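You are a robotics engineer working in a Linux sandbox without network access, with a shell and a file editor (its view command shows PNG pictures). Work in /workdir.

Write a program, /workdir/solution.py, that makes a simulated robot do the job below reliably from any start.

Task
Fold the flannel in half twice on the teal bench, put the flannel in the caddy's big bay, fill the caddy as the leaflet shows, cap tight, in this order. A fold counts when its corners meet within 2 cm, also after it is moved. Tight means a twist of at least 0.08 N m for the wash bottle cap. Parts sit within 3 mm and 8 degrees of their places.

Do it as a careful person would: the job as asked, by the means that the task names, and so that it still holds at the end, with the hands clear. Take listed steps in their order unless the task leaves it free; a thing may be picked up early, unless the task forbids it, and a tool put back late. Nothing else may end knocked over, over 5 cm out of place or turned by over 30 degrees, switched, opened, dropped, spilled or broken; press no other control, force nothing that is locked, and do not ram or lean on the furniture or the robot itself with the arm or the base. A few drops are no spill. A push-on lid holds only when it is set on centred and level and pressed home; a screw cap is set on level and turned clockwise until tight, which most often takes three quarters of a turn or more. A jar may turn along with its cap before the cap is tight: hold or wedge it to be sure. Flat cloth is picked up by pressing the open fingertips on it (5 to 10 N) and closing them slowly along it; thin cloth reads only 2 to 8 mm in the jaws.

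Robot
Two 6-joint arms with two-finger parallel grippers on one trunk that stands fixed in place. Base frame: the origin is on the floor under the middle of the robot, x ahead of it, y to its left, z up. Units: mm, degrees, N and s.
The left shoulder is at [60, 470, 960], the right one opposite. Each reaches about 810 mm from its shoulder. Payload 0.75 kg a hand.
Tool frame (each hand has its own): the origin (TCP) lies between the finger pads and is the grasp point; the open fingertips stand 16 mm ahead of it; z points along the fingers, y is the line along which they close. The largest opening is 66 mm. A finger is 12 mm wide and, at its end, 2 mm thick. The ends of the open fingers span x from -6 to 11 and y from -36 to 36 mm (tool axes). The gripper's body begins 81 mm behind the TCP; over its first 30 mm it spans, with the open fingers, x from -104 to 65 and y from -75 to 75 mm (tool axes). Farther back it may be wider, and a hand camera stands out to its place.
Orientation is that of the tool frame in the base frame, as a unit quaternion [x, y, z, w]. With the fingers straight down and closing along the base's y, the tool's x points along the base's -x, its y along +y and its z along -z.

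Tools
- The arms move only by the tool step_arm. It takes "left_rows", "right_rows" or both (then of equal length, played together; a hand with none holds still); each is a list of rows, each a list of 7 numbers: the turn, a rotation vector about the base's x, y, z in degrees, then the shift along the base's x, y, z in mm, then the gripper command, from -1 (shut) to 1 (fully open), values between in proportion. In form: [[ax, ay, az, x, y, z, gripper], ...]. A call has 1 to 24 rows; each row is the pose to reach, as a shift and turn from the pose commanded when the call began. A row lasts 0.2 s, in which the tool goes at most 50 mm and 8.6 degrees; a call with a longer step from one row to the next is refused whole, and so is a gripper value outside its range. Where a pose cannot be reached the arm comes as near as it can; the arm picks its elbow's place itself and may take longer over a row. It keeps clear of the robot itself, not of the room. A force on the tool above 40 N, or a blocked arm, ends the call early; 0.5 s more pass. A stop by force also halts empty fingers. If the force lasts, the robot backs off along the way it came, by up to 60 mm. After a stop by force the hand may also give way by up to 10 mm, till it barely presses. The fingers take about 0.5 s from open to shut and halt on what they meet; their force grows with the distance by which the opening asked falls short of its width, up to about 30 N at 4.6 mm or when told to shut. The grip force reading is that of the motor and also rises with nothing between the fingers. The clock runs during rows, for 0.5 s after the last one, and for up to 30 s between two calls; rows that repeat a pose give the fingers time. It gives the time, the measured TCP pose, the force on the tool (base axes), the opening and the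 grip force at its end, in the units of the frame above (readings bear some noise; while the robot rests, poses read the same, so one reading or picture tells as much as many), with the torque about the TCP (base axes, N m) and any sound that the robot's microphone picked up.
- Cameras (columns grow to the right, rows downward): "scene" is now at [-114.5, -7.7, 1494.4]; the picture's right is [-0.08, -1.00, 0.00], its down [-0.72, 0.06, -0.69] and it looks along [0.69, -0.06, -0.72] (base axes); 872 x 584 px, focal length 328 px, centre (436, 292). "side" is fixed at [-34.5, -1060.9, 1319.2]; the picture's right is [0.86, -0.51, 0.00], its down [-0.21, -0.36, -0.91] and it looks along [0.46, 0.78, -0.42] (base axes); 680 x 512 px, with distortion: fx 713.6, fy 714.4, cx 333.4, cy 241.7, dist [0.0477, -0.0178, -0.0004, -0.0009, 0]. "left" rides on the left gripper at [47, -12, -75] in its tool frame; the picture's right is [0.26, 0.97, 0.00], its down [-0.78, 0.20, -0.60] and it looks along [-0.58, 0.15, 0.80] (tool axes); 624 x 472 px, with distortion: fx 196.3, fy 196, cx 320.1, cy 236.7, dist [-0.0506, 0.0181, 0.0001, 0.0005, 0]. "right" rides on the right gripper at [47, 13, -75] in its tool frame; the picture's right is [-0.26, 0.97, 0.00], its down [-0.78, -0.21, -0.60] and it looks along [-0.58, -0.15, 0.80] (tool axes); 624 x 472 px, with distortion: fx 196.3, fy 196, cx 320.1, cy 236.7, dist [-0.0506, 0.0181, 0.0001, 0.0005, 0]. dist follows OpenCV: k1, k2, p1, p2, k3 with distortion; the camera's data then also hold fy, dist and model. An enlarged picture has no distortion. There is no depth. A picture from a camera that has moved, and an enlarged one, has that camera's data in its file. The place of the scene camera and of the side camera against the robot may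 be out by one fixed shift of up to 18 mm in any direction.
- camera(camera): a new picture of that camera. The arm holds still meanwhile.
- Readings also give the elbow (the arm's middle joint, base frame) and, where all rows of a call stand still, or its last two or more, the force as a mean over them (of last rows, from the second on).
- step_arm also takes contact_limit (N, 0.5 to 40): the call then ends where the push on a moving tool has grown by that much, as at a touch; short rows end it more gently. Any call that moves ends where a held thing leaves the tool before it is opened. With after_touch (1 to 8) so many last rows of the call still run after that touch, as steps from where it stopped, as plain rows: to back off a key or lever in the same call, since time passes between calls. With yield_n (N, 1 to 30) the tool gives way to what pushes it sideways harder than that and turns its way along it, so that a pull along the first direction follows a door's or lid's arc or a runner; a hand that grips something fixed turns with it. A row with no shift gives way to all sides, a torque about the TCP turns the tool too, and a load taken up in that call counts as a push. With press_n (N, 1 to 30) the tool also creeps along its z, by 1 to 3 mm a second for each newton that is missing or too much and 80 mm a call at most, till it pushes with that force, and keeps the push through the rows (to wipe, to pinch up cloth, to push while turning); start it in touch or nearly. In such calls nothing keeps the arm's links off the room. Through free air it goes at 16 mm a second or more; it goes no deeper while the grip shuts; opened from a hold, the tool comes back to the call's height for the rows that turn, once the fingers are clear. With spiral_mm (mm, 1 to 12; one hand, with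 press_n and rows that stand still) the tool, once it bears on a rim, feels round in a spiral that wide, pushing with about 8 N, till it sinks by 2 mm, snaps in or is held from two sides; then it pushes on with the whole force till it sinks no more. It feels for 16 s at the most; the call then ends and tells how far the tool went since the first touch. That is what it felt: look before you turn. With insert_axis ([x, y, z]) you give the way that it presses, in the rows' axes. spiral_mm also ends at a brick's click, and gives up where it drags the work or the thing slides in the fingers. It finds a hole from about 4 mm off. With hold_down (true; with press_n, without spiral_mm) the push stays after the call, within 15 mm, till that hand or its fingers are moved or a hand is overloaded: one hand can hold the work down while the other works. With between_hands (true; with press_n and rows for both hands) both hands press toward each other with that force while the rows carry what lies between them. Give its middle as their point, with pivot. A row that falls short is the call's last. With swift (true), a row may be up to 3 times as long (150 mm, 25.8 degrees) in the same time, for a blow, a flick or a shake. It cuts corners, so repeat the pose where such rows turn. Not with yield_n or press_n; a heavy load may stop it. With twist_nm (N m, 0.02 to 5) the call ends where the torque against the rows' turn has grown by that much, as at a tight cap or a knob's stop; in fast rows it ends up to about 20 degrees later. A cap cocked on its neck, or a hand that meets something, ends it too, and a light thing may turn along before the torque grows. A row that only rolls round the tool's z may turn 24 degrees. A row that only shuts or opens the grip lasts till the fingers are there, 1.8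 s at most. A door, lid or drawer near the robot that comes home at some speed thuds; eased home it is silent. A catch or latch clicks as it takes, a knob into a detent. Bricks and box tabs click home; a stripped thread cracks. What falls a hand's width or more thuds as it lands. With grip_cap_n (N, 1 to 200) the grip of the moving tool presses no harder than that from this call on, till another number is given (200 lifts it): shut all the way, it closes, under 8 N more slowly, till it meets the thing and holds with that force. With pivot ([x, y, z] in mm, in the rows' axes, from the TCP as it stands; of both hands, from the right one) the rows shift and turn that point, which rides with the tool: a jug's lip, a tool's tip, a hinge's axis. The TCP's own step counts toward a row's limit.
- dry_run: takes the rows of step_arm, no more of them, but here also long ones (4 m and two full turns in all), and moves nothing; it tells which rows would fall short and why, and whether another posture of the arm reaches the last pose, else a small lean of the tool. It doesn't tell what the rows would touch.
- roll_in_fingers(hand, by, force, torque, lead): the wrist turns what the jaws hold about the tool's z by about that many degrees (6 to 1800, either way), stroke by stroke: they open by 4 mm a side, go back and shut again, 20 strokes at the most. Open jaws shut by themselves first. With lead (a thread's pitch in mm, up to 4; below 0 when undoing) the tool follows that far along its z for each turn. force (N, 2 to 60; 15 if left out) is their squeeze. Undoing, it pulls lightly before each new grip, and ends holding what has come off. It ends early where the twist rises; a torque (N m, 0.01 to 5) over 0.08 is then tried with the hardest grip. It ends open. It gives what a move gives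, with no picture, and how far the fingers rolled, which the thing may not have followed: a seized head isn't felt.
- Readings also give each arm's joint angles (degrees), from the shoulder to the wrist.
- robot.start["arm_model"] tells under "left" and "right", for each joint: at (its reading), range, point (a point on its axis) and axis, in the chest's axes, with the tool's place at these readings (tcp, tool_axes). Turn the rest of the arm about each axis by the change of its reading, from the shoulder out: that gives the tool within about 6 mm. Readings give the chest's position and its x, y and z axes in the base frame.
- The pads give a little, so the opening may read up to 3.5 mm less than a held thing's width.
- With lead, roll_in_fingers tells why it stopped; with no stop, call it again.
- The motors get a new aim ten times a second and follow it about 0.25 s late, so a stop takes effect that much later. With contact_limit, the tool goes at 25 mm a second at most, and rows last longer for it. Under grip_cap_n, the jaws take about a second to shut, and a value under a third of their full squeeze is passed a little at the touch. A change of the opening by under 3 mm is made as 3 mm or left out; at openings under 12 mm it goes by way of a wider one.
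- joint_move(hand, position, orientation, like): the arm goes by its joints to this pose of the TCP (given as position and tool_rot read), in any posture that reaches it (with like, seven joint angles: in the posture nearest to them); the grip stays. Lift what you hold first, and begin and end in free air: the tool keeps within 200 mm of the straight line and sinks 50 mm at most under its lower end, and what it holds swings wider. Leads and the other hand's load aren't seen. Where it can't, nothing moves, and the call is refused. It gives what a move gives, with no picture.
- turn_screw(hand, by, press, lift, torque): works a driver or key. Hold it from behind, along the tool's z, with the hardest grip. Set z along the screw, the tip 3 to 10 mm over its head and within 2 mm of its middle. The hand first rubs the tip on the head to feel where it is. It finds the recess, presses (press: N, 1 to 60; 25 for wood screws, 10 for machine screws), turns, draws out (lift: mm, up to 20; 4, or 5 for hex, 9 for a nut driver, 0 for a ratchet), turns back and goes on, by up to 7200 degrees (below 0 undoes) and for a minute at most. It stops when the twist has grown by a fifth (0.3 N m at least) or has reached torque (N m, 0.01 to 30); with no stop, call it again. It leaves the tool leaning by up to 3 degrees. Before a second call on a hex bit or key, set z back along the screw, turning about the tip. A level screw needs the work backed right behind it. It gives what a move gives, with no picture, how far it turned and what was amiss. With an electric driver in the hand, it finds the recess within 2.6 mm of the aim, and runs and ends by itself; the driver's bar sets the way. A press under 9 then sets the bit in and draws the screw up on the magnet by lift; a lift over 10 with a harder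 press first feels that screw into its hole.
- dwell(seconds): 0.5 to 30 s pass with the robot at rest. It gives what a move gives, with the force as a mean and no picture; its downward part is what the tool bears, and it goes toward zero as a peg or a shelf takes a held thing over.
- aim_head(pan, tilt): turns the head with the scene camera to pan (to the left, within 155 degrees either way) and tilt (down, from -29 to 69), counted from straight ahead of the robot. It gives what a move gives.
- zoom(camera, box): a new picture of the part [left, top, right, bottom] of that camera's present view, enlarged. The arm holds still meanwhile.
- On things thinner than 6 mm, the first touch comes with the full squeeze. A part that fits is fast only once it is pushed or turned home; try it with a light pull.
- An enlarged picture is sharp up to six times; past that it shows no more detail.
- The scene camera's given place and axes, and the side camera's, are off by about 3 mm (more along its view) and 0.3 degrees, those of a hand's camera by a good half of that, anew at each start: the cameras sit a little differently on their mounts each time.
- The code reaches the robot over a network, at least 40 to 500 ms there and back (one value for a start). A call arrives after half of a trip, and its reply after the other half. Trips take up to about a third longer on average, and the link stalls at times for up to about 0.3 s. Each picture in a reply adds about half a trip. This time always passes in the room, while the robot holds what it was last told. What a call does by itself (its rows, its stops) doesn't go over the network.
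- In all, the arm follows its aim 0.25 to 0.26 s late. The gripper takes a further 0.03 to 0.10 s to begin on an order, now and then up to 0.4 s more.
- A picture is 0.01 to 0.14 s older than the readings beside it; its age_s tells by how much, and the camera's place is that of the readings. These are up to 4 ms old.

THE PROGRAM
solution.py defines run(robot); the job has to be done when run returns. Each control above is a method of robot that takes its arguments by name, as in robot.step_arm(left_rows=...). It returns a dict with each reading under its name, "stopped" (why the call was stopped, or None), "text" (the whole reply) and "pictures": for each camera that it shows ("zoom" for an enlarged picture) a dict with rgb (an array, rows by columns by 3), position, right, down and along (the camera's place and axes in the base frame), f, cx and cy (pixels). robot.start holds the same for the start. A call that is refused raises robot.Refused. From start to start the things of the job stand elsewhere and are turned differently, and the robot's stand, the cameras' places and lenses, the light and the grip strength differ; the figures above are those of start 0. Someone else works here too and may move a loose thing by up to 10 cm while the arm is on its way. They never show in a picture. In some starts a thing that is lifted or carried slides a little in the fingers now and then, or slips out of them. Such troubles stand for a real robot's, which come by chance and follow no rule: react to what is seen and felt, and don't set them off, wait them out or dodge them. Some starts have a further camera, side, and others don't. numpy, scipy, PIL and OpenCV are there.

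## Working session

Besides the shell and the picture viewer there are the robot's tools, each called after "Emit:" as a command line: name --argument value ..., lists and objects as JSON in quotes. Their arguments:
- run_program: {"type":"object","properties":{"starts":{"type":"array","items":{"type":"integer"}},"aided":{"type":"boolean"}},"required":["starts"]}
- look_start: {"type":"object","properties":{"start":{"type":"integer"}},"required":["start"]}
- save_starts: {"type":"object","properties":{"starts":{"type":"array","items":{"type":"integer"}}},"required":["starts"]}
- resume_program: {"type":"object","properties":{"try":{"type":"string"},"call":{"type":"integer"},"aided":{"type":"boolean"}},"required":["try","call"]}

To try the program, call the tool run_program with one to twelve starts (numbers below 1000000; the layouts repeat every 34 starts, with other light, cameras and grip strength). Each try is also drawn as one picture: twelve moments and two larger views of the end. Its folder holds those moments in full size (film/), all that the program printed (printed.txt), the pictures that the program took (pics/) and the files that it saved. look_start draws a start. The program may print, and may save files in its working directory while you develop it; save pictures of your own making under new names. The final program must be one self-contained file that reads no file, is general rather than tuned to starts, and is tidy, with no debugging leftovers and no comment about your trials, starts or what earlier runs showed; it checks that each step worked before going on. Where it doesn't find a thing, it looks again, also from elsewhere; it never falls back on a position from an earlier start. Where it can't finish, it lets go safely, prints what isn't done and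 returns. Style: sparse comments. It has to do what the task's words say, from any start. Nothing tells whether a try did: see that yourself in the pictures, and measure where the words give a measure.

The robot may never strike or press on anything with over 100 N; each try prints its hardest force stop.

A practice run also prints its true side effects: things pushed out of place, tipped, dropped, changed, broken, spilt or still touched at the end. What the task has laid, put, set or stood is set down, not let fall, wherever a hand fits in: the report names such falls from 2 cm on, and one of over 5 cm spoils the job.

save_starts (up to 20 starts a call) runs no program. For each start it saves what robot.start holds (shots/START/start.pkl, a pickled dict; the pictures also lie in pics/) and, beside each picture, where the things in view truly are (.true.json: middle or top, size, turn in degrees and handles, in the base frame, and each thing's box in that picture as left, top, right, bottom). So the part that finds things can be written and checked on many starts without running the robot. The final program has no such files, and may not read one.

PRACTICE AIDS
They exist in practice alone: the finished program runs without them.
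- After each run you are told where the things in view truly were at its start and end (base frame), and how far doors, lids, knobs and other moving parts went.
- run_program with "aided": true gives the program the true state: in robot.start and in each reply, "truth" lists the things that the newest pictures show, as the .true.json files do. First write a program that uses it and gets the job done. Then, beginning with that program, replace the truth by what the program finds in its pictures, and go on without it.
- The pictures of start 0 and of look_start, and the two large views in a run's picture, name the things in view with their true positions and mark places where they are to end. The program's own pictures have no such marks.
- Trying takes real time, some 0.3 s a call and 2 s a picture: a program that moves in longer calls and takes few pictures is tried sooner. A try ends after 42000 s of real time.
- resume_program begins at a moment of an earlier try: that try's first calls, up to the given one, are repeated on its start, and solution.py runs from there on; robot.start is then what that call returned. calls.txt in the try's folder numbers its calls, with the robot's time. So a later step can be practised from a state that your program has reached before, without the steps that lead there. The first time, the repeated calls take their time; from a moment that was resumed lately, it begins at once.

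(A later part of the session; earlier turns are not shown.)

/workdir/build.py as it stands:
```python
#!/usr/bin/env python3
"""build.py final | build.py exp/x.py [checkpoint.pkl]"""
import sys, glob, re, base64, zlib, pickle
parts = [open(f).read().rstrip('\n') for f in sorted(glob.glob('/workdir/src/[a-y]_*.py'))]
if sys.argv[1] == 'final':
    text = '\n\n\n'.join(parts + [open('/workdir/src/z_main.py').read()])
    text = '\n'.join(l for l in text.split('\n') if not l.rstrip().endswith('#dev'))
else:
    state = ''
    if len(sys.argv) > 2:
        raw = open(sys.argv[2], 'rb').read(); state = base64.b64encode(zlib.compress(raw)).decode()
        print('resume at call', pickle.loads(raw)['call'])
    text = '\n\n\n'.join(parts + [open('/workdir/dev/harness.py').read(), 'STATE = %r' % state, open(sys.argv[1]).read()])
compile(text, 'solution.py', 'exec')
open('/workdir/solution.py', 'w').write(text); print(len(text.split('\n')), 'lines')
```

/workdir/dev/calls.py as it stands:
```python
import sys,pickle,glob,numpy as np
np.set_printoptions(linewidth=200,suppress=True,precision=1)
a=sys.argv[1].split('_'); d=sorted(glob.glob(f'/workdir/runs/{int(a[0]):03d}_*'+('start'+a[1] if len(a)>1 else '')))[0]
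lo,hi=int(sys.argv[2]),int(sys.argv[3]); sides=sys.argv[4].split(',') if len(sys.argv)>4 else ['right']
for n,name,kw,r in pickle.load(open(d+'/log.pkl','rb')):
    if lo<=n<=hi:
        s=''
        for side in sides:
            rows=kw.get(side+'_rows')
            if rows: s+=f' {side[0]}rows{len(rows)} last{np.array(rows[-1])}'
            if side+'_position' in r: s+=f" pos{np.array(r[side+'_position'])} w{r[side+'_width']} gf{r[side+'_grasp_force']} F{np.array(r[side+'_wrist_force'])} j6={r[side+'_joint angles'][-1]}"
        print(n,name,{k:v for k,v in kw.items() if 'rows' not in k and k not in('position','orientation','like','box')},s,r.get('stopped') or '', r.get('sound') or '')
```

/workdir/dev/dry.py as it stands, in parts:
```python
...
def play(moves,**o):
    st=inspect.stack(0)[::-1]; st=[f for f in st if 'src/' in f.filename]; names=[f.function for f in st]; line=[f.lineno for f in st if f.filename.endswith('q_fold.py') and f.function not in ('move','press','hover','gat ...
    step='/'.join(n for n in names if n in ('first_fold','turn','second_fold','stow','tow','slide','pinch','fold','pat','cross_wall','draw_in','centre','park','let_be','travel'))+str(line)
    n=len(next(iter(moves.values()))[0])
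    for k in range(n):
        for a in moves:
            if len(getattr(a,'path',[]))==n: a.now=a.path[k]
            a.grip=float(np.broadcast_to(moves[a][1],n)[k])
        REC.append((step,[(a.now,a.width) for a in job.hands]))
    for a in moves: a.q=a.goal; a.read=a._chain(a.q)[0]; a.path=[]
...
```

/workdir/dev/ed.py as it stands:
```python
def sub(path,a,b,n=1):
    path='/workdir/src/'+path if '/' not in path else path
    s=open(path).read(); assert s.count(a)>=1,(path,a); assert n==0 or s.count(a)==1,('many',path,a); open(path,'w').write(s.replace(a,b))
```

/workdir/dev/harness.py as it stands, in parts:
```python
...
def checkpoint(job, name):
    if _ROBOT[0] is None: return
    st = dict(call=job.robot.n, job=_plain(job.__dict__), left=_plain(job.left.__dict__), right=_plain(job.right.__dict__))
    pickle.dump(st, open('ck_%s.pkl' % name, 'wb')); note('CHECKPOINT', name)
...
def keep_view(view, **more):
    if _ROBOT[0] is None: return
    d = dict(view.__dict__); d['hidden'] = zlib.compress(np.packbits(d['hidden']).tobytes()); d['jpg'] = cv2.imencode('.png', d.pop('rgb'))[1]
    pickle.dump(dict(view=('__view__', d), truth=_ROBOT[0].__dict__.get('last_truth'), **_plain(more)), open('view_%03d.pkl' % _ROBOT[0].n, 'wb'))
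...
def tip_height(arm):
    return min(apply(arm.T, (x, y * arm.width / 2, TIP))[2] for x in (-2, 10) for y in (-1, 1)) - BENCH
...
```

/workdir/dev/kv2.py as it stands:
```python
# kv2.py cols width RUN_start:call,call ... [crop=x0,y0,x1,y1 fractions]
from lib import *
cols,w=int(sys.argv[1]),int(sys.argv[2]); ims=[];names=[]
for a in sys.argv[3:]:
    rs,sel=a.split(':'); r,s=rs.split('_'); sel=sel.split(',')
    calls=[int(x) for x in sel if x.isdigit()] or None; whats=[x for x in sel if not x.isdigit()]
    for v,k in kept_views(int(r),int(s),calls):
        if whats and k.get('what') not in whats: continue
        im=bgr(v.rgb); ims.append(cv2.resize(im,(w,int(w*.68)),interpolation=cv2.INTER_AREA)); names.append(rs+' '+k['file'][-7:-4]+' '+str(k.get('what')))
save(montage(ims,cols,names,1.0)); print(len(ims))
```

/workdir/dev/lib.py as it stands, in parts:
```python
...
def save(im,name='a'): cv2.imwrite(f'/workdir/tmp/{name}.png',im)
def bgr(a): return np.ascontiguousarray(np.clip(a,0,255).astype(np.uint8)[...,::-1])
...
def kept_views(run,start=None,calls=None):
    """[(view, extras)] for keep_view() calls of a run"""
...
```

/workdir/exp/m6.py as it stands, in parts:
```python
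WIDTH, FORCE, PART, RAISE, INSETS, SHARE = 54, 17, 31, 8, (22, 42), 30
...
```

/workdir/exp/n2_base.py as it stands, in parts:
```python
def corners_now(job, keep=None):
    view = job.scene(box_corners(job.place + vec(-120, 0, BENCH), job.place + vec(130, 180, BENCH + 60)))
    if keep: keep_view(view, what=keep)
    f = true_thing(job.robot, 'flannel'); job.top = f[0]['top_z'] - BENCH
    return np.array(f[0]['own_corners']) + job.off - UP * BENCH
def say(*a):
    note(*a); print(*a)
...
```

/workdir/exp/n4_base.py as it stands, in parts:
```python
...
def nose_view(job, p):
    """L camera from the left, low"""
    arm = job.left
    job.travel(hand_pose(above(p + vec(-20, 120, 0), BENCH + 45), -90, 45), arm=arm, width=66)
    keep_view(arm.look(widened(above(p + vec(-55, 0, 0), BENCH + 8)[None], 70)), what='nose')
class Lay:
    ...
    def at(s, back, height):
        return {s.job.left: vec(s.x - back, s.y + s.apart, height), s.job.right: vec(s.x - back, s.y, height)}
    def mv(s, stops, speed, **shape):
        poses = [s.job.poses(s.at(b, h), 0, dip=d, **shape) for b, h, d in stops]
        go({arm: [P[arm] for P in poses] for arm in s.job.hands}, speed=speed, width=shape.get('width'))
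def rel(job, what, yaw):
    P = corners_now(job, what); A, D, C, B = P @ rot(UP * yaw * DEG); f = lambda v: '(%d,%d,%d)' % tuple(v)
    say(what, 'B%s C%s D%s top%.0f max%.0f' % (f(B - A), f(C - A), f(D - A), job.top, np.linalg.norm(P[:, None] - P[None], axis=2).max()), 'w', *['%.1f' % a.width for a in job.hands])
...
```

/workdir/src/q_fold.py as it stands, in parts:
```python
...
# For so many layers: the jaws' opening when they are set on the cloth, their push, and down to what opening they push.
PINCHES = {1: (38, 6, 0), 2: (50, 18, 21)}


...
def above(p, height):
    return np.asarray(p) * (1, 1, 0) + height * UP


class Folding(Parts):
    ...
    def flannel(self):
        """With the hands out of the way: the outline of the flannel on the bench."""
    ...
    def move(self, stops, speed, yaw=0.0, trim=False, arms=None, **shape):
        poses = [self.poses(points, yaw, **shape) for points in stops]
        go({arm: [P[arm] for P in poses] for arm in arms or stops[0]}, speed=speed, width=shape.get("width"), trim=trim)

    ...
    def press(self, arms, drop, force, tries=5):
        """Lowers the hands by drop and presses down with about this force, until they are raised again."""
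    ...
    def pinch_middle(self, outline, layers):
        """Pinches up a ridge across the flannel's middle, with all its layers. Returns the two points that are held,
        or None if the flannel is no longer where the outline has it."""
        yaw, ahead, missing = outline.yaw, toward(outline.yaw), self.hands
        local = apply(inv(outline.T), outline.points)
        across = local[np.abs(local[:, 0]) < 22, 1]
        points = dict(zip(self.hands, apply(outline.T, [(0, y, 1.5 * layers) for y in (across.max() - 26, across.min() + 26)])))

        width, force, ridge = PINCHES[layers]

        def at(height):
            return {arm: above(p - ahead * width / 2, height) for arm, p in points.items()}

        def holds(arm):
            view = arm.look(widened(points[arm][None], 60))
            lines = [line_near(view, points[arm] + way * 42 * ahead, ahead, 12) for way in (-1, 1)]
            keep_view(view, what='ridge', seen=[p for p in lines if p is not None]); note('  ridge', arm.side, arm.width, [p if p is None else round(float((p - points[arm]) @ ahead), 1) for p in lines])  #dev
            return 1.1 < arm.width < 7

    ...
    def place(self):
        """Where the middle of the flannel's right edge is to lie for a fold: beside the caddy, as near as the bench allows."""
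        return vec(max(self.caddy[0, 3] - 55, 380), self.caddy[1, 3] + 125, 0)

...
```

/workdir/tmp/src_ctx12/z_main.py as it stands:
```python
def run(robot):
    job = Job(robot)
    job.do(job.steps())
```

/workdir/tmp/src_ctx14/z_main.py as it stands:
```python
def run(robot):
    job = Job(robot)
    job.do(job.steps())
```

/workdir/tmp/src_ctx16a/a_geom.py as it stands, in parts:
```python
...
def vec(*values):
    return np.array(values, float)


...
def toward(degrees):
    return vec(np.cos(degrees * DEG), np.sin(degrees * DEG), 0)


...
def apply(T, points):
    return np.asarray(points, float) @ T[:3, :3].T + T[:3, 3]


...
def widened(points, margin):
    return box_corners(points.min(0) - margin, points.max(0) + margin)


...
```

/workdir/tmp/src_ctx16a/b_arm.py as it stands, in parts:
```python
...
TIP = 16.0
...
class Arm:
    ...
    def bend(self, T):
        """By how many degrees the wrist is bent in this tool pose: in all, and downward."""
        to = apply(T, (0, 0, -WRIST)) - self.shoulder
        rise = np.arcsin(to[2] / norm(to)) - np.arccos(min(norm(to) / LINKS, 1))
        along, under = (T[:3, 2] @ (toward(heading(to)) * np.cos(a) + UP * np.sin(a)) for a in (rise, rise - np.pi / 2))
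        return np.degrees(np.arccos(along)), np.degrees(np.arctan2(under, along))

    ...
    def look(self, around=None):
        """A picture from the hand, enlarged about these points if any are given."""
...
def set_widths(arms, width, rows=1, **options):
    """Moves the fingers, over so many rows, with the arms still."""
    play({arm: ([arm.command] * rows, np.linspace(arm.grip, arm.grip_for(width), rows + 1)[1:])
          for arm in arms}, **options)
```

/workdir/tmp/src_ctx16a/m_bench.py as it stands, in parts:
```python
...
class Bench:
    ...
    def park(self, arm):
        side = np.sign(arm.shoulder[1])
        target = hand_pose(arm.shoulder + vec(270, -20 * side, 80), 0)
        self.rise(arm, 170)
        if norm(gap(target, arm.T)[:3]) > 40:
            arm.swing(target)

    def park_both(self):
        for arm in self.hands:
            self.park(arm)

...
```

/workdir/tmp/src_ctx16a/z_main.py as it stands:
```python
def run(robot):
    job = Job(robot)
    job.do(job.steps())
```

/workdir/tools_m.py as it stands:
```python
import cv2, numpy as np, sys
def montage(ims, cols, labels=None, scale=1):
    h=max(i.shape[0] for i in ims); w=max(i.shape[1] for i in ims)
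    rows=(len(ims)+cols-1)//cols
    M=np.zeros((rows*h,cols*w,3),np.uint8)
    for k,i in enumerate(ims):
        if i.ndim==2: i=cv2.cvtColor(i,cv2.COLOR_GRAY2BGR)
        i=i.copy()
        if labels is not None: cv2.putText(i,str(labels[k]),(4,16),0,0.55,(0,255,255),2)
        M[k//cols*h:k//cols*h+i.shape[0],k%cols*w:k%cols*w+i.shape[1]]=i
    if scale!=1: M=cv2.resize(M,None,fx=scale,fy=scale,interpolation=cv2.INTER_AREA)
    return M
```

```bash
cd /workdir && cat > /tmp/v.py <<'EOF'
def experiment(self):
    L = Lay(self, 350)
    for dip in (50, 0, 25):
        end = min(dip, 25)
        L.mv([(-170, 170, dip)], 80); rel(self, 'hung%d' % dip, 0)
        L.mv([(-165, 140, dip), (-110, 115, dip), (-55, 68, dip)], 80); rel(self, 'half%d' % dip, 0)
        L.mv([(-20, 28, min(dip, 35)), (0, 10, end)], 70); rel(self, 'down%d' % dip, 0)
        L.mv([(-30, 60, end), (-90, 130, end), (-150, 170, end)], 80)
EOF
cat exp/n2_base.py exp/n4_base.py /tmp/v.py > exp/n6.py && ./build.py exp/n6.py runs/123_start24/ck_hung2.pkl
```

```text
resume at call 106
2295 lines
```

Emit:
resume_program --try "123_start24" --call 106 --aided true

```text
start 24: the program ran to its end; ended at 196 s after 1 calls; force stops 0; side effects: polishing cloth is still touched; picture: runs/126_start24/film.png
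truly, at the start (base frame, mm): flannel middle [406.0, 283.0, 741.0], its own corners [[210.0, 385.0, 741.0], [301.0, 98.0, 741.0], [592.0, 184.0, 741.0], [501.0, 472.0, 743.0]], 100% lying open; teal bench top [520.0, 80.0, 740.0], turned -90.0 degrees; caddy's big bay top [451.0, -70.0, 748.0], turned -90.0 degrees; velvet record brush middle [486.0, -302.0, 758.0], turned -178.0 degrees; record wash bottle middle [569.0, -226.0, 780.0], turned 74.0 degrees; record weight middle [655.0, -370.0, 758.0], turned -44.0 degrees; spindle adapter middle [381.0, -317.0, 749.0], turned 168.0 degrees; spindle adapter middle [318.0, -422.0, 749.0], turned -52.0 degrees; stylus brush middle [253.0, -250.0, 760.0], turned -116.0 degrees; wash bottle cap middle [305.0, -262.0, 749.0], turned 152.0 degrees; record care caddy middle [385.0, -70.0, 761.0], turned -90.0 degrees; leaflet middle [716.0, 76.0, 873.0], turned -98.0 degrees; brush stand middle [495.0, -235.0, 749.0], turned 180.0 degrees
truly, at the end (base frame, mm): flannel middle [510.0, 131.0, 849.0], its own corners [[527.0, 203.0, 781.0], [510.0, 198.0, 771.0], [511.0, 189.0, 767.0], [526.0, 193.0, 772.0]], 10% lying open; teal bench top [520.0, 80.0, 740.0], turned -90.0 degrees; caddy's big bay top [451.0, -70.0, 748.0], turned -90.0 degrees; velvet record brush middle [486.0, -302.0, 758.0], turned -178.0 degrees; record wash bottle middle [569.0, -226.0, 780.0], turned 74.0 degrees; record weight middle [655.0, -370.0, 758.0], turned -44.0 degrees; spindle adapter middle [381.0, -317.0, 749.0], turned 168.0 degrees; spindle adapter middle [318.0, -422.0, 749.0], turned -52.0 degrees; stylus brush middle [253.0, -250.0, 760.0], turned -116.0 degrees; wash bottle cap middle [305.0, -262.0, 749.0], turned 152.0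 degrees; leaflet middle [716.0, 76.0, 873.0], turned -98.0 degrees; record care caddy middle [385.0, -70.0, 761.0], turned -90.0 degrees; brush stand middle [495.0, -235.0, 749.0], turned 180.0 degrees
^^^^^^^^
  File "solution.py", line 552, in play
    raise Stopped(stop)
<run_path>.Stopped: left hand out of reach, approached as far as the arm can
```

```bash
cd /workdir && sed -i 's/for dip in (50, 0, 25):/for dip in (25, 0, 25):/' exp/n6.py && sed -i 's/L.mv(\[(-170, 170, dip)\], 80)/L.mv([(-170, 160, min(dip, 15))], 80)/; s/L.mv(\[(-165, 140, dip), (-110, 115, dip), (-55, 68, dip)\], 80)/L.mv([(-165, 143, dip * .7), (-110, 118, dip * .8), (-55, 70, dip)], 80)/; s/(-90, 130, end), (-150, 170, end)/(-90, 130, end * .6), (-150, 160, end * .6)/' exp/n6.py && tail -9 exp/n6.py && ./build.py exp/n6.py runs/123_start24/ck_hung2.pkl
```

```text
    go({arm: [P[arm] for P in poses] for arm in job.hands}, speed=speed, width=shape.get('width'))
def experiment(self):
    L = Lay(self, 350)
    for dip in (25, 0, 25):
        end = min(dip, 25)
        L.mv([(-170, 160, min(dip, 15))], 80); rel(self, 'hung%d' % dip, 0)
        L.mv([(-165, 143, dip * .7), (-110, 118, dip * .8), (-55, 70, dip)], 80); rel(self, 'half%d' % dip, 0)
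        L.mv([(-20, 28, min(dip, 35)), (0, 10, end)], 70); rel(self, 'down%d' % dip, 0)
        L.mv([(-30, 60, end), (-90, 130, end * .6), (-150, 160, end * .6)], 80)
resume at call 106
2295 lines
```

Emit:
resume_program --try "123_start24" --call 106 --aided true

```text
start 24: the program ran to its end; ended at 232 s after 21 calls; force stops 0; side effects: polishing cloth is still touched; picture: runs/127_start24/film.png
truly, at the start (base frame, mm): flannel middle [406.0, 283.0, 741.0], its own corners [[210.0, 385.0, 741.0], [301.0, 98.0, 741.0], [592.0, 184.0, 741.0], [501.0, 472.0, 743.0]], 100% lying open; teal bench top [520.0, 80.0, 740.0], turned -90.0 degrees; caddy's big bay top [451.0, -70.0, 748.0], turned -90.0 degrees; velvet record brush middle [486.0, -302.0, 758.0], turned -178.0 degrees; record wash bottle middle [569.0, -226.0, 780.0], turned 74.0 degrees; record weight middle [655.0, -370.0, 758.0], turned -44.0 degrees; spindle adapter middle [381.0, -317.0, 749.0], turned 168.0 degrees; spindle adapter middle [318.0, -422.0, 749.0], turned -52.0 degrees; stylus brush middle [253.0, -250.0, 760.0], turned -116.0 degrees; wash bottle cap middle [305.0, -262.0, 749.0], turned 152.0 degrees; record care caddy middle [385.0, -70.0, 761.0], turned -90.0 degrees; leaflet middle [716.0, 76.0, 873.0], turned -98.0 degrees; brush stand middle [495.0, -235.0, 749.0], turned 180.0 degrees
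truly, at the end (base frame, mm): flannel middle [499.0, 132.0, 839.0], its own corners [[523.0, 204.0, 770.0], [498.0, 198.0, 763.0], [499.0, 191.0, 759.0], [520.0, 195.0, 762.0]], 10% lying open; teal bench top [520.0, 80.0, 740.0], turned -90.0 degrees; caddy's big bay top [451.0, -70.0, 748.0], turned -90.0 degrees; velvet record brush middle [486.0, -302.0, 758.0], turned -178.0 degrees; record wash bottle middle [569.0, -226.0, 780.0], turned 74.0 degrees; record weight middle [655.0, -370.0, 758.0], turned -44.0 degrees; spindle adapter middle [381.0, -317.0, 749.0], turned 168.0 degrees; spindle adapter middle [318.0, -422.0, 749.0], turned -52.0 degrees; stylus brush middle [253.0, -250.0, 760.0], turned -116.0 degrees; wash bottle cap middle [305.0, -262.0, 749.0], turned 152.0 degrees; leaflet middle [716.0, 76.0, 873.0], turned -98.0 degrees; record care caddy middle [385.0, -70.0, 761.0], turned -90.0 degrees; brush stand middle [495.0, -235.0, 749.0], turned 180.0 degrees
hung25 B(-2,-7,-5) C(-18,-11,-7) D(-18,-4,-2) top174 max22 w 3.7 2.8
half25 B(4,-8,-5) C(-9,-13,-4) D(-15,-9,-5) top89 max19 w 3.4 2.8
down25 B(3,-7,-4) C(-6,-13,-4) D(-13,-9,-5) top47 max17 w 3.4 2.8
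hung0 B(-3,-7,-6) C(-27,-11,-8) D(-29,1,-2) top175 max30 w 3.4 2.8
half0 B(4,-7,-3) C(-15,-16,-2) D(-23,-10,-3) top89 max27 w 3.4 2.8
down0 B(2,-6,-4) C(-7,-16,-3) D(-15,-10,-4) top49 max18 w 3.7 2.8
hung25 B(-3,-8,-7) C(-18,-11,-9) D(-20,-3,-4) top176 max23 w 3.4 2.8
half25 B(4,-7,-5) C(-7,-12,-5) D(-14,-8,-6) top88 max18 w 3.4 2.8
down25 B(3,-7,-3) C(-5,-12,-4) D(-12,-8,-5) top45 max15 w 3.4 2.8
```

```bash
cd /workdir
cd dev && python3 kv2.py 3 560 127_24:hung25,half25,down25 && python3 calls.py 127_start24 111 113 | cut -c1-400 | head
```

```text
6Traceback (most recent call last):
  File "/workdir/dev/calls.py", line 3, in <module>
    a=sys.argv[1].split('_'); d=sorted(glob.glob(f'/workdir/runs/{int(a[0]):03d}_*'+('start'+a[1] if len(a)>1 else '')))[0]
                                ~~~~~~~~~~~~~~~~~~~~~~~~~~~~~~~~~~~~~~~~~~~~~~~~~~~~~~~~~~~~~~~~~~~~~~~~~~~~~~~~~~~~~~~~^^^
IndexError: list index out of range
```

View /workdir/tmp/a.png

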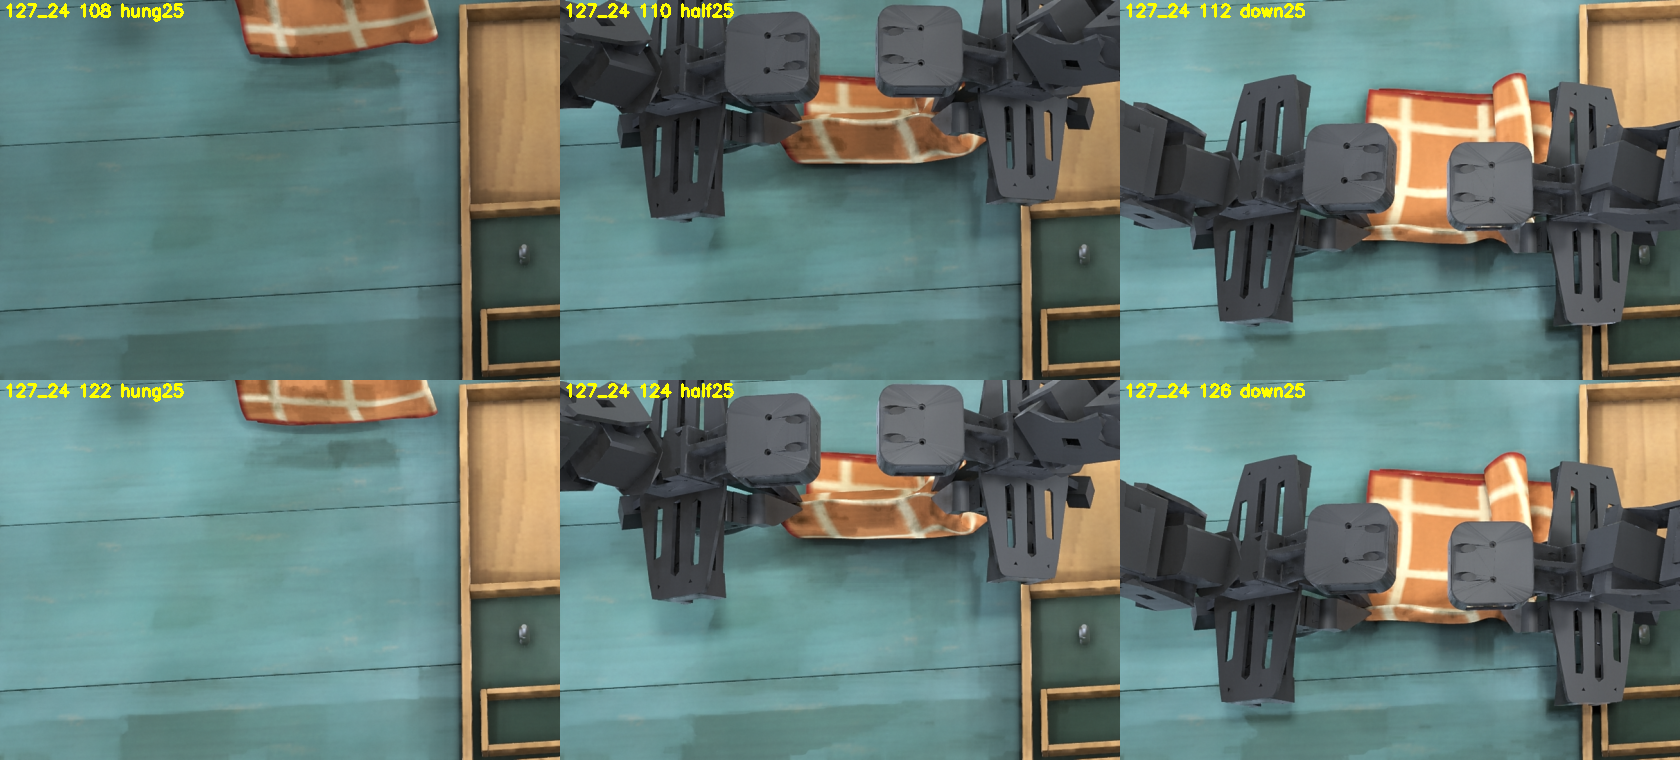

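```bash
cd /workdir/dev && python3 calls.py 127_24 110 113 left,right | cut -c1-300 | head -12
```

```text
110 zoom {'camera': 'scene'}   
111 step_arm {}  lrows9 last[  1.6   5.1  -1.4 -50.8  -2.5 -53.8  -1. ] pos[345.4 188.2 773.7] w3.4 gf33.4 F[ 1.1 -0.9  2. ] j6=-175.5 rrows9 last[ -1.2   1.    0.3 -57.3  -2.9 -80.2  -1. ] pos[338.   83.7 765. ] w2.8 gf14.3 F[1.1 1.9 3.7] j6=-22.9  
112 zoom {'camera': 'scene'}   
113 step_arm {}  lrows18 last[ -1.9   4.5   2.2 153.8   5.7 151.   -1. ] pos[489.6 188.9 916.1] w3.4 gf32.7 F[-6.2  2.3  0. ] j6=-82.0 rrows18 last[ -0.7   5.4  -2.5 162.   -5.2 155.4  -1. ] pos[487.5  83.7 908.1] w2.8 gf14.6 F[-10.6 -10.6  -1.1] j6=-56.1  
```

```bash
cd /workdir
cd dev && cat > /tmp/e.py <<'EOF'
from ed import sub
sub('q_fold.py', 'PINCHES = {1: (38, 6, 0), 2: (50, 18, 21)}', 'PINCHES = {1: (38, 6, 0), 2: (50, 18, 21)}\nINSETS = {1: (26, 26), 2: (13, 12)}')
sub('q_fold.py', '(across.max() - 26, across.min() + 26)', '(across.max() - INSETS[layers][0], across.min() + INSETS[layers][1])')
sub('q_fold.py', 'return 1.1 < arm.width < 7', 'return 1.1 < arm.width < 12')
EOF
python3 - < /tmp/e.py && cd .. && cat > exp/n7_base.py <<'EOF'
def hang(self):
    outline = self.flannel(); P0 = corners_now(self)
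    points = self.pinch_middle(outline, 2)
    d = corners_now(self) - P0; ahead = toward(outline.yaw)
    say('gather outer %.0f+%.0f inner %.0f+%.0f' % (-d[0] @ ahead, d[1] @ ahead, -d[3] @ ahead, d[2] @ ahead), ['h%.1f w%.1f' % (tip_height(a), a.width) for a in self.hands])
    self.move([{arm: above(p, height) for arm, p in points.items()} for height in (60, 160)], 80, outline.yaw)
    rel(self, 'lifted', outline.yaw); checkpoint(self, 'hung2')
def away(self, x, dip=0):
    L = Lay(self, x)
    L.mv([(168, 158, 0)], 80)
    L.mv([(160, 140, 0), (108, 115, 0), (55, 66, 0), (14, 20, 0), (0, 9, 0)], 80); rel(self, 'away', 0)
    return L
def towards(self, x, dip=25):
    L = Lay(self, x)
    L.mv([(-170, 160, dip * .6)], 80)
    L.mv([(-165, 143, dip * .7), (-110, 118, dip * .8), (-55, 70, dip), (-16, 24, dip), (0, 10, dip)], 80); rel(self, 'toward', 0)
    return L
def relift(L, way):
    L.mv([(30 * way, 60, 10), (90 * way, 130, 5), (140 * way, 160, 0)], 80)
def release(L, way, dip=0):
    set_widths(L.job.hands, 30, 2)
    L.mv([(15 - 5 * way, 40, dip), (15, 75, dip)], 60, width=30); L.job.park_both(); rel(L.job, 'laid', 0); checkpoint(L.job, 'fold2')
EOF
cat > /tmp/v.py <<'EOF'
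def experiment(self):
    hang(self)
    relift(away(self, self.place[0] + 80), 1)
    release(towards(self, max(self.place[0] - 60, 340)), -1, 20)
EOF
cat exp/n2_base.py exp/n4_base.py exp/n7_base.py /tmp/v.py > exp/n7.py && ./build.py exp/n7.py runs/123_start24/ck_placed2.pkl
```

```text
resume at call 87
2314 lines
```

Emit:
resume_program --try "123_start24" --call 87 --aided true

```text
start 24: the program ran to its end; ended at 226 s after 35 calls; force stops 0; side effects: none; picture: runs/128_start24/film.png
truly, at the start (base frame, mm): flannel middle [406.0, 283.0, 741.0], its own corners [[210.0, 385.0, 741.0], [301.0, 98.0, 741.0], [592.0, 184.0, 741.0], [501.0, 472.0, 743.0]], 100% lying open; teal bench top [520.0, 80.0, 740.0], turned -90.0 degrees; caddy's big bay top [451.0, -70.0, 748.0], turned -90.0 degrees; velvet record brush middle [486.0, -302.0, 758.0], turned -178.0 degrees; record wash bottle middle [569.0, -226.0, 780.0], turned 74.0 degrees; record weight middle [655.0, -370.0, 758.0], turned -44.0 degrees; spindle adapter middle [381.0, -317.0, 749.0], turned 168.0 degrees; spindle adapter middle [318.0, -422.0, 749.0], turned -52.0 degrees; stylus brush middle [253.0, -250.0, 760.0], turned -116.0 degrees; wash bottle cap middle [305.0, -262.0, 749.0], turned 152.0 degrees; record care caddy middle [385.0, -70.0, 761.0], turned -90.0 degrees; leaflet middle [716.0, 76.0, 873.0], turned -98.0 degrees; brush stand middle [495.0, -235.0, 749.0], turned 180.0 degrees
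truly, at the end (base frame, mm): flannel middle [397.0, 145.0, 746.0], its own corners [[479.0, 218.0, 744.0], [450.0, 214.0, 741.0], [478.0, 201.0, 741.0], [481.0, 214.0, 741.0]], 27% lying open; teal bench top [520.0, 80.0, 740.0], turned -90.0 degrees; caddy's big bay top [451.0, -70.0, 748.0], turned -90.0 degrees; velvet record brush middle [486.0, -302.0, 758.0], turned -178.0 degrees; record wash bottle middle [569.0, -226.0, 780.0], turned 74.0 degrees; record weight middle [655.0, -370.0, 758.0], turned -44.0 degrees; spindle adapter middle [381.0, -317.0, 749.0], turned 168.0 degrees; spindle adapter middle [318.0, -422.0, 749.0], turned -52.0 degrees; stylus brush middle [253.0, -250.0, 760.0], turned -116.0 degrees; wash bottle cap middle [305.0, -262.0, 749.0], turned 152.0 degrees; brush stand middle [495.0, -235.0, 749.0], turned 180.0 degrees
gather outer 13+15 inner 14+16 ['h1.8 w6.5', 'h2.0 w2.8']
lifted B(-4,-1,-3) C(-21,-13,-4) D(-21,-10,5) top185 max25 w 6.5 2.8
away B(-15,-9,2) C(-20,-14,1) D(-15,-9,4) top33 max24 w 6.5 2.8
toward B(1,-3,-3) C(-1,-16,-3) D(-29,-4,-3) top46 max30 w 3.1 3.1
laid B(2,-4,-3) C(-1,-17,-3) D(-29,-4,-3) top45 max31 w 30.1 30.1
```

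```bash
cd /workdir && cat >> exp/n7_base.py <<'EOF'
def tipview(job, what, r=32):
    arm = job.left
    keep_view(arm.look(widened(apply(arm.T, (4, 0, TIP))[None] + vec(0, 12, -3), r)), what='tip')
EOF
cat > /tmp/v.py <<'EOF'
def experiment(self):
    tipview(self, 'hung')
    L = away(self, self.place[0] + 80); tipview(self, 'away')
    say([round(tip_height(a), 1) for a in self.hands])
    set_widths(self.hands, 14, 2); rel(self, 'w14', 0); tipview(self, 'w14')
    L.mv([(7, 11, 0)], 30, width=14); L.mv([(24, 12, -14)], 30, width=42); L.mv([(24, 11, -14)], 30, width=42); rel(self, 'astride', 0); tipview(self, 'astride')
    for w, b in ((30, 14), (18, 2), (6, -10)):
        L.mv([(b, 11, -14)], 30, width=w)
    set_widths(self.hands, 0, 1); rel(self, 'shut', 0); tipview(self, 'shut')
    release(L, 1); self.park(self.right); nose_view(self, L.at(0, 0)[self.left])
EOF
cat exp/n2_base.py exp/n4_base.py exp/n7_base.py /tmp/v.py > exp/n7.py && ./build.py exp/n7.py runs/128_start24/ck_hung2.pkl
```

```text
resume at call 108
2323 lines
```

Emit:
resume_program --try "128_start24" --call 108 --aided true

```text
start 24: the program ran to its end; ended at 230 s after 28 calls; force stops 0; side effects: none; picture: runs/129_start24/film.png
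truly, at the start (base frame, mm): flannel middle [406.0, 283.0, 741.0], its own corners [[210.0, 385.0, 741.0], [301.0, 98.0, 741.0], [592.0, 184.0, 741.0], [501.0, 472.0, 743.0]], 100% lying open; teal bench top [520.0, 80.0, 740.0], turned -90.0 degrees; caddy's big bay top [451.0, -70.0, 748.0], turned -90.0 degrees; velvet record brush middle [486.0, -302.0, 758.0], turned -178.0 degrees; record wash bottle middle [569.0, -226.0, 780.0], turned 74.0 degrees; record weight middle [655.0, -370.0, 758.0], turned -44.0 degrees; spindle adapter middle [381.0, -317.0, 749.0], turned 168.0 degrees; spindle adapter middle [318.0, -422.0, 749.0], turned -52.0 degrees; stylus brush middle [253.0, -250.0, 760.0], turned -116.0 degrees; wash bottle cap middle [305.0, -262.0, 749.0], turned 152.0 degrees; record care caddy middle [385.0, -70.0, 761.0], turned -90.0 degrees; leaflet middle [716.0, 76.0, 873.0], turned -98.0 degrees; brush stand middle [495.0, -235.0, 749.0], turned 180.0 degrees
truly, at the end (base frame, mm): flannel middle [407.0, 151.0, 748.0], its own corners [[343.0, 225.0, 741.0], [331.0, 217.0, 745.0], [328.0, 214.0, 743.0], [331.0, 217.0, 743.0]], 27% lying open; teal bench top [520.0, 80.0, 740.0], turned -90.0 degrees; caddy's big bay top [451.0, -70.0, 748.0], turned -90.0 degrees; velvet record brush middle [486.0, -302.0, 758.0], turned -178.0 degrees; record wash bottle middle [569.0, -226.0, 780.0], turned 74.0 degrees; record weight middle [655.0, -370.0, 758.0], turned -44.0 degrees; spindle adapter middle [381.0, -317.0, 749.0], turned 168.0 degrees; spindle adapter middle [318.0, -422.0, 749.0], turned -52.0 degrees; stylus brush middle [253.0, -250.0, 760.0], turned -116.0 degrees; wash bottle cap middle [305.0, -262.0, 749.0], turned 152.0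 degrees; leaflet middle [716.0, 76.0, 873.0], turned -98.0 degrees; brush stand middle [495.0, -235.0, 749.0], turned 180.0 degrees; record care caddy middle [385.0, -70.0, 761.0], turned -90.0 degrees
away B(-14,-10,2) C(-20,-15,2) D(-15,-11,4) top33 max25 w 6.8 2.8
[np.float64(9.2), np.float64(8.2)]
w14 B(-14,-10,1) C(-20,-15,1) D(-16,-11,3) top27 max25 w 13.6 13.6
astride B(-13,-10,1) C(-20,-15,1) D(-16,-11,3) top22 max25 w 41.9 41.5
shut B(-11,-8,2) C(-14,-10,2) D(-10,-7,4) top23 max17 w 3.4 0.0
laid B(-12,-8,2) C(-15,-11,2) D(-12,-8,4) top22 max19 w 30.4 30.1
```

```bash
cd /workdir/dev && cat > /tmp/z.py <<'EOF'
from lib import *
ims=[];names=[]
for v,k in kept_views(129,24,None):
    if k.get('what') in('tip','nose'):
        im=bgr(v.rgb); h,w=im.shape[:2]
        if k['what']=='nose': im=im[int(h*.45):int(h*.9),int(w*.48):int(w*.93)]
        ims.append(np.clip(cv2.resize(cv2.rotate(im,cv2.ROTATE_180),(560,420),interpolation=cv2.INTER_CUBIC)*1.5,0,255).astype(np.uint8)); names.append(k['file'][-7:-4])
save(montage(ims,3,names,1.0))
EOF
python3 - < /tmp/z.py
```

```text
(no output)
```

View /workdir/tmp/a.png

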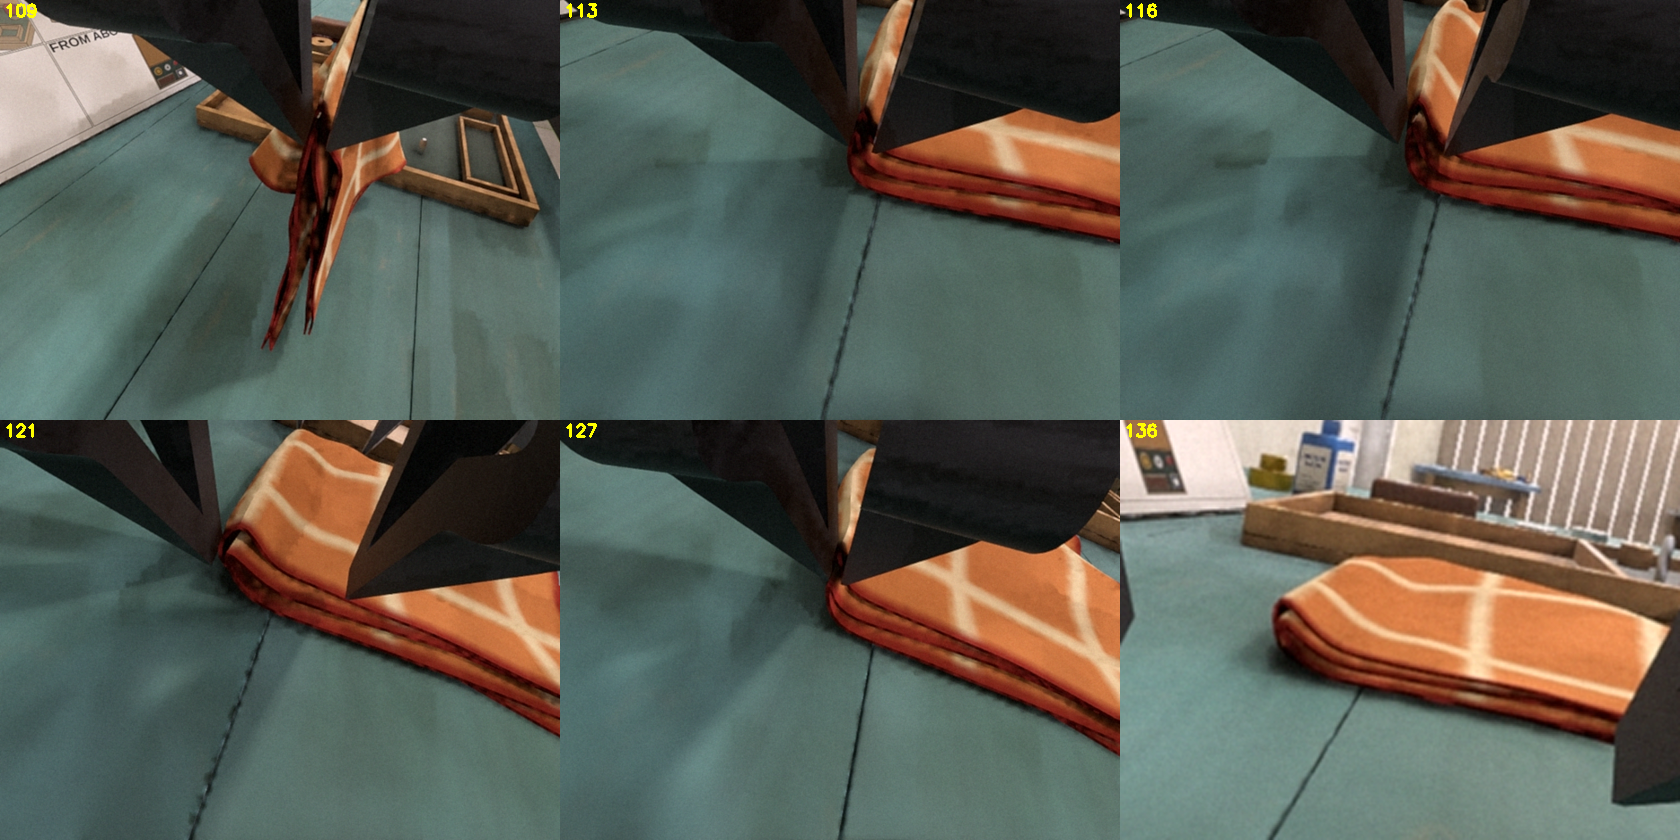

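```bash
cd /workdir
cat > /tmp/v.py <<'EOF'
def experiment(self):
    L = away(self, self.place[0] + 80)
    set_widths(self.hands, 30, 2)
    L.mv([(15, 38, 0)], 60, width=30); set_widths(self.hands, 0, 1); rel(self, 'free', 0); tipview(self, 'free')
    for back in (2, -4):
        L.mv([(back + 3, 34, 0), (back, 18, 0), (back - 6, 8, 0)], 40); self.press(self.hands, 4, 5, 1); rel(self, 'ironed', 0); tipview(self, 'ironed')
        L.mv([(back - 6, 38, 0)], 60); rel(self, 'after', 0); tipview(self, 'after')
    L.mv([(0, 80, 0)], 60); self.park(self.right); nose_view(self, L.at(0, 0)[self.left])
EOF
cat exp/n2_base.py exp/n4_base.py exp/n7_base.py /tmp/v.py > exp/n7.py && ./build.py exp/n7.py runs/128_start24/ck_hung2.pkl; sed -i 's/kept_views(129,24,None)/kept_views(int(sys.argv[1]),int(sys.argv[2]),None)/' /tmp/z.py; cp /tmp/z.py dev/tips.py
```

```text
resume at call 108
2321 lines
```

Emit:
resume_program --try "128_start24" --call 108 --aided true

```text
start 24: the program ran to its end; ended at 222 s after 27 calls; force stops 0; side effects: none; picture: runs/130_start24/film.png
truly, at the start (base frame, mm): flannel middle [406.0, 283.0, 741.0], its own corners [[210.0, 385.0, 741.0], [301.0, 98.0, 741.0], [592.0, 184.0, 741.0], [501.0, 472.0, 743.0]], 100% lying open; teal bench top [520.0, 80.0, 740.0], turned -90.0 degrees; caddy's big bay top [451.0, -70.0, 748.0], turned -90.0 degrees; velvet record brush middle [486.0, -302.0, 758.0], turned -178.0 degrees; record wash bottle middle [569.0, -226.0, 780.0], turned 74.0 degrees; record weight middle [655.0, -370.0, 758.0], turned -44.0 degrees; spindle adapter middle [381.0, -317.0, 749.0], turned 168.0 degrees; spindle adapter middle [318.0, -422.0, 749.0], turned -52.0 degrees; stylus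 brush middle [253.0, -250.0, 760.0], turned -116.0 degrees; wash bottle cap middle [305.0, -262.0, 749.0], turned 152.0 degrees; record care caddy middle [385.0, -70.0, 761.0], turned -90.0 degrees; leaflet middle [716.0, 76.0, 873.0], turned -98.0 degrees; brush stand middle [495.0, -235.0, 749.0], turned 180.0 degrees
truly, at the end (base frame, mm): flannel middle [403.0, 149.0, 747.0], its own corners [[340.0, 224.0, 741.0], [327.0, 216.0, 745.0], [321.0, 210.0, 742.0], [325.0, 214.0, 742.0]], 28% lying open; teal bench top [520.0, 80.0, 740.0], turned -90.0 degrees; caddy's big bay top [451.0, -70.0, 748.0], turned -90.0 degrees; velvet record brush middle [486.0, -302.0, 758.0], turned -178.0 degrees; record wash bottle middle [569.0, -226.0, 780.0], turned 74.0 degrees; record weight middle [655.0, -370.0, 758.0], turned -44.0 degrees; spindle adapter middle [381.0, -317.0, 749.0], turned 168.0 degrees; spindle adapter middle [318.0, -422.0, 749.0], turned -52.0 degrees; stylus brush middle [253.0, -250.0, 760.0], turned -116.0 degrees; wash bottle cap middle [305.0, -262.0, 749.0], turned 152.0 degrees; leaflet middle [716.0, 76.0, 873.0], turned -98.0 degrees; brush stand middle [495.0, -235.0, 749.0], turned 180.0 degrees; record care caddy middle [385.0, -70.0, 761.0], turned -90.0 degrees
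away B(-14,-10,2) C(-20,-15,1) D(-15,-10,4) top33 max25 w 6.5 2.8
free B(-14,-9,1) C(-20,-14,1) D(-16,-10,3) top24 max24 w 0.0 0.0
ironed B(-15,-10,1) C(-19,-14,1) D(-14,-10,3) top23 max24 w 0.0 0.0
after B(-15,-10,1) C(-19,-14,1) D(-15,-10,3) top23 max24 w 0.0 0.0
ironed B(-15,-10,1) C(-18,-14,1) D(-12,-8,4) top24 max23 w 0.0 0.0
after B(-15,-10,1) C(-19,-14,1) D(-13,-8,4) top23 max24 w 0.0 0.0
```

```bash
cd /workdir
cd dev && python3 fs.py 116_22 116_24 | cut -c1-150; python3 corners.py 104_35 104_36 104_37 104_40 2>&1 | cut -c1-170 | head -40
```

```text
== 116_22 towe towe slid L 3.00 R -0.50 wL 2.20 [np.float64(-37.49999999999996), np.float64(46.75)] wR 2.20 [np.float64(-41.25), np.float64(40.4999999
  81 flannel B-A(-1,-3,3) C-D(3,-3,2) top15 slid 
  96 flannel B-A(-4,0,3) C-D(-5,-3,2) top15 
  118 over B(-3,1,3) C(-36,6,16) D(-36,10,17) top36 max41 
  123 over B(-4,1,3) C(-37,9,14) D(-38,14,15) top34 max43 
  128 over B(-4,0,3) C(-28,10,16) D(-29,14,16) top36 max36 
  134 unrolled B(-4,1,3) C(18,11,16) D(-8,11,6) top30 max28 
  139 flannel B(-4,1,3) C(18,11,16) D(-8,11,6) top30 max28 
  140 packet B(-4,1,3) C(18,11,16) D(-8,11,6) top30 max28 slid 
  159 packet B(-2,-4,3) C(-9,19,16) D(-11,-7,6) top29 max28 
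  163 patted B(-2,-4,3) C(-6,24,1) D(-11,-7,6) top29 max32 
  170 packet B(-2,-4,3) C(-7,23,7) D(-11,-7,6) top29 max30 slid 
  189 packet B(-1,-3,3) C(-9,23,8) D(-9,-7,5) top24 max30 
  208 pressed B(-2,-3,2) C(-9,26,6) D(-10,-5,5) top48 max31 
  216 packet B(0,-3,2) C(-6,22,5) D(-4,-16,6) top35 max38 
  225 packet B(0,-3,3) C(-5,18,3) D(-4,-15,8) top35 max33 
  230 patted B(0,-3,2) C(-5,18,0) D(-4,-14,7) top35 max33 
  237 packet B(0,-3,3) C(-6,20,0) D(-5,-15,7) top35 max36
== 116_24 slid L 4.50 R 0.00 wL 2.80 [np.float64(-37.99999999999999), np.float64(46.249999999999964)] wR 2.80 [np.float64(-40.49999999999997), np.floa
  68 flannel B-A(-5,0,3) C-D(9,1,1) top16 slid 
  82 flannel B-A(0,4,3) C-D(1,-9,6) top16 !STOPPED stopped in row 2 (left hand): the held thing left the tool; th 
  108 over B(-1,4,3) C(-38,6,14) D(-38,20,13) top35 max45 
  113 over B(-1,4,3) C(-54,-6,9) D(-54,8,7) top35 max55 
  118 over B(-2,4,3) C(-54,-5,13) D(-55,9,10) top35 max57 
  123 over B(-2,4,3) C(-58,-6,14) D(-58,8,11) top35 max60 
  129 unrolled B(-1,4,2) C(6,-9,9) D(-9,16,17) top26 max30 
  136 flannel B(-1,4,2) C(6,-9,9) D(-9,16,17) top26 max30 
  137 packet B(-1,4,2) C(6,-9,9) D(-9,16,17) top26 max30 slid 
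  155 packet B(-5,0,2) C(8,8,4) D(-13,-9,19) top27 max31 
  159 patted B(-5,-1,0) C(8,7,4) D(-13,-10,3) top27 max27 
  166 packet B(-5,0,2) C(8,7,3) D(-12,-10,13) top27 max28 slid 
  184 packet B(-5,-1,2) C(7,8,3) D(-10,-11,11) top21 max27 
  201 pressed B(-5,0,1) C(7,10,4) D(-10,-12,9) top44 max28 
  209 packet B(-5,1,2) C(6,16,4) D(-6,-16,14) top36 max36 
  218 packet B(-6,0,2) C(5,6,2) D(-3,-19,17) top34 max30 
  222 patted B(-6,0,1) C(5,7,4) D(-4,-17,17) top34 max29 
  229 packet B(-5,-1,2) C(5,-5,3) D(-9,-24,20) top34 max33
== 104_35
076 unrolled  A-B [-7 -1 16]  D-C [-19 -12  16]
081 flannel   A-B [-7 -1 16]  D-C [-19 -12  16]
096 flannel   A-B [-6  2 15]  D-C [-21 -13  12]
146 packet    A[ 7 5 1]        D[ -3 15 0]      C[ 3 1 4]        zB 9 max 15 (2d 15)
131 unrolled  A[ 3 6 1]        D[ -15 21  0]    C[ -4 4 15]      zB 2 max 26 (2d 26)
136 flannel   A[ 3 6 1]        D[ -15 21  0]    C[ -4 4 14]      zB 2 max 26 (2d 26)
137 packet    A[ 3 6 1]        D[ -15 21  0]    C[ -4 4 14]      zB 2 max 26 (2d 26)
157 packet    A[ 3 8 1]        D[ -14 23  0]    C[ -4 10 12]     zB 2 max 27 (2d 27)
161 patted    A[ 3 7 0]        D[ -9 24 0]      C[ -4 11 4]      zB 1 max 25 (2d 25)
168 packet    A[ 3 8 2]        D[ -12 23  0]    C[ -4 11 11]     zB 1 max 26 (2d 26)
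186 packet    A[ 3 7 1]        D[ -12 24 -1]    C[ -3 10 12]     zB 2 max 27 (2d 27)
205 pressed   A[ 2 8 1]        D[ -12 24 -1]    C[ -4 9 7]       zB 2 max 27 (2d 27)
213 packet    A[ 5 11 0]       D[ -11 35  0]    C[ 3 13 8]       zB 9 max 36 (2d 36)
221 packet    A[ 8 3 0]        D[ -2 14 0]      C[ 3 12 18]      zB 9 max 22 (2d 14)
225 patted    A[ 8 3 0]        D[ -3 15 0]      C[ 2 4 0]        zB 9 max 15 (2d 15)
232 packet    A[ 7 5 1]        D[ -3 14 0]      C[ 3 0 4]        zB 9 max 15 (2d 15)
Traceback (most recent call last):
  File "/workdir/dev/corners.py", line 5, in <module>
    r,s=spec.split('_'); d=run_dir(int(r),int(s)); print('==',spec)
                           ~~~~~~~^^^^^^^^^^^^^^^
  File "/workdir/dev/lib.py", line 30, in run_dir
    def run_dir(run,start=None): return sorted(glob.glob(f'/workdir/runs/{run:03d}_*'+('start%d'%start if start is not None else '')))[0]
                                        ~~~~~~~~~~~~~~~~~~~~~~~~~~~~~~~~~~~~~~~~~~~~~~~~~~~~~~~~~~~~~~~~~~~~~~~~~~~~~~~~~~~~~~~~~~~~~~^^^
IndexError: list index out of range
```

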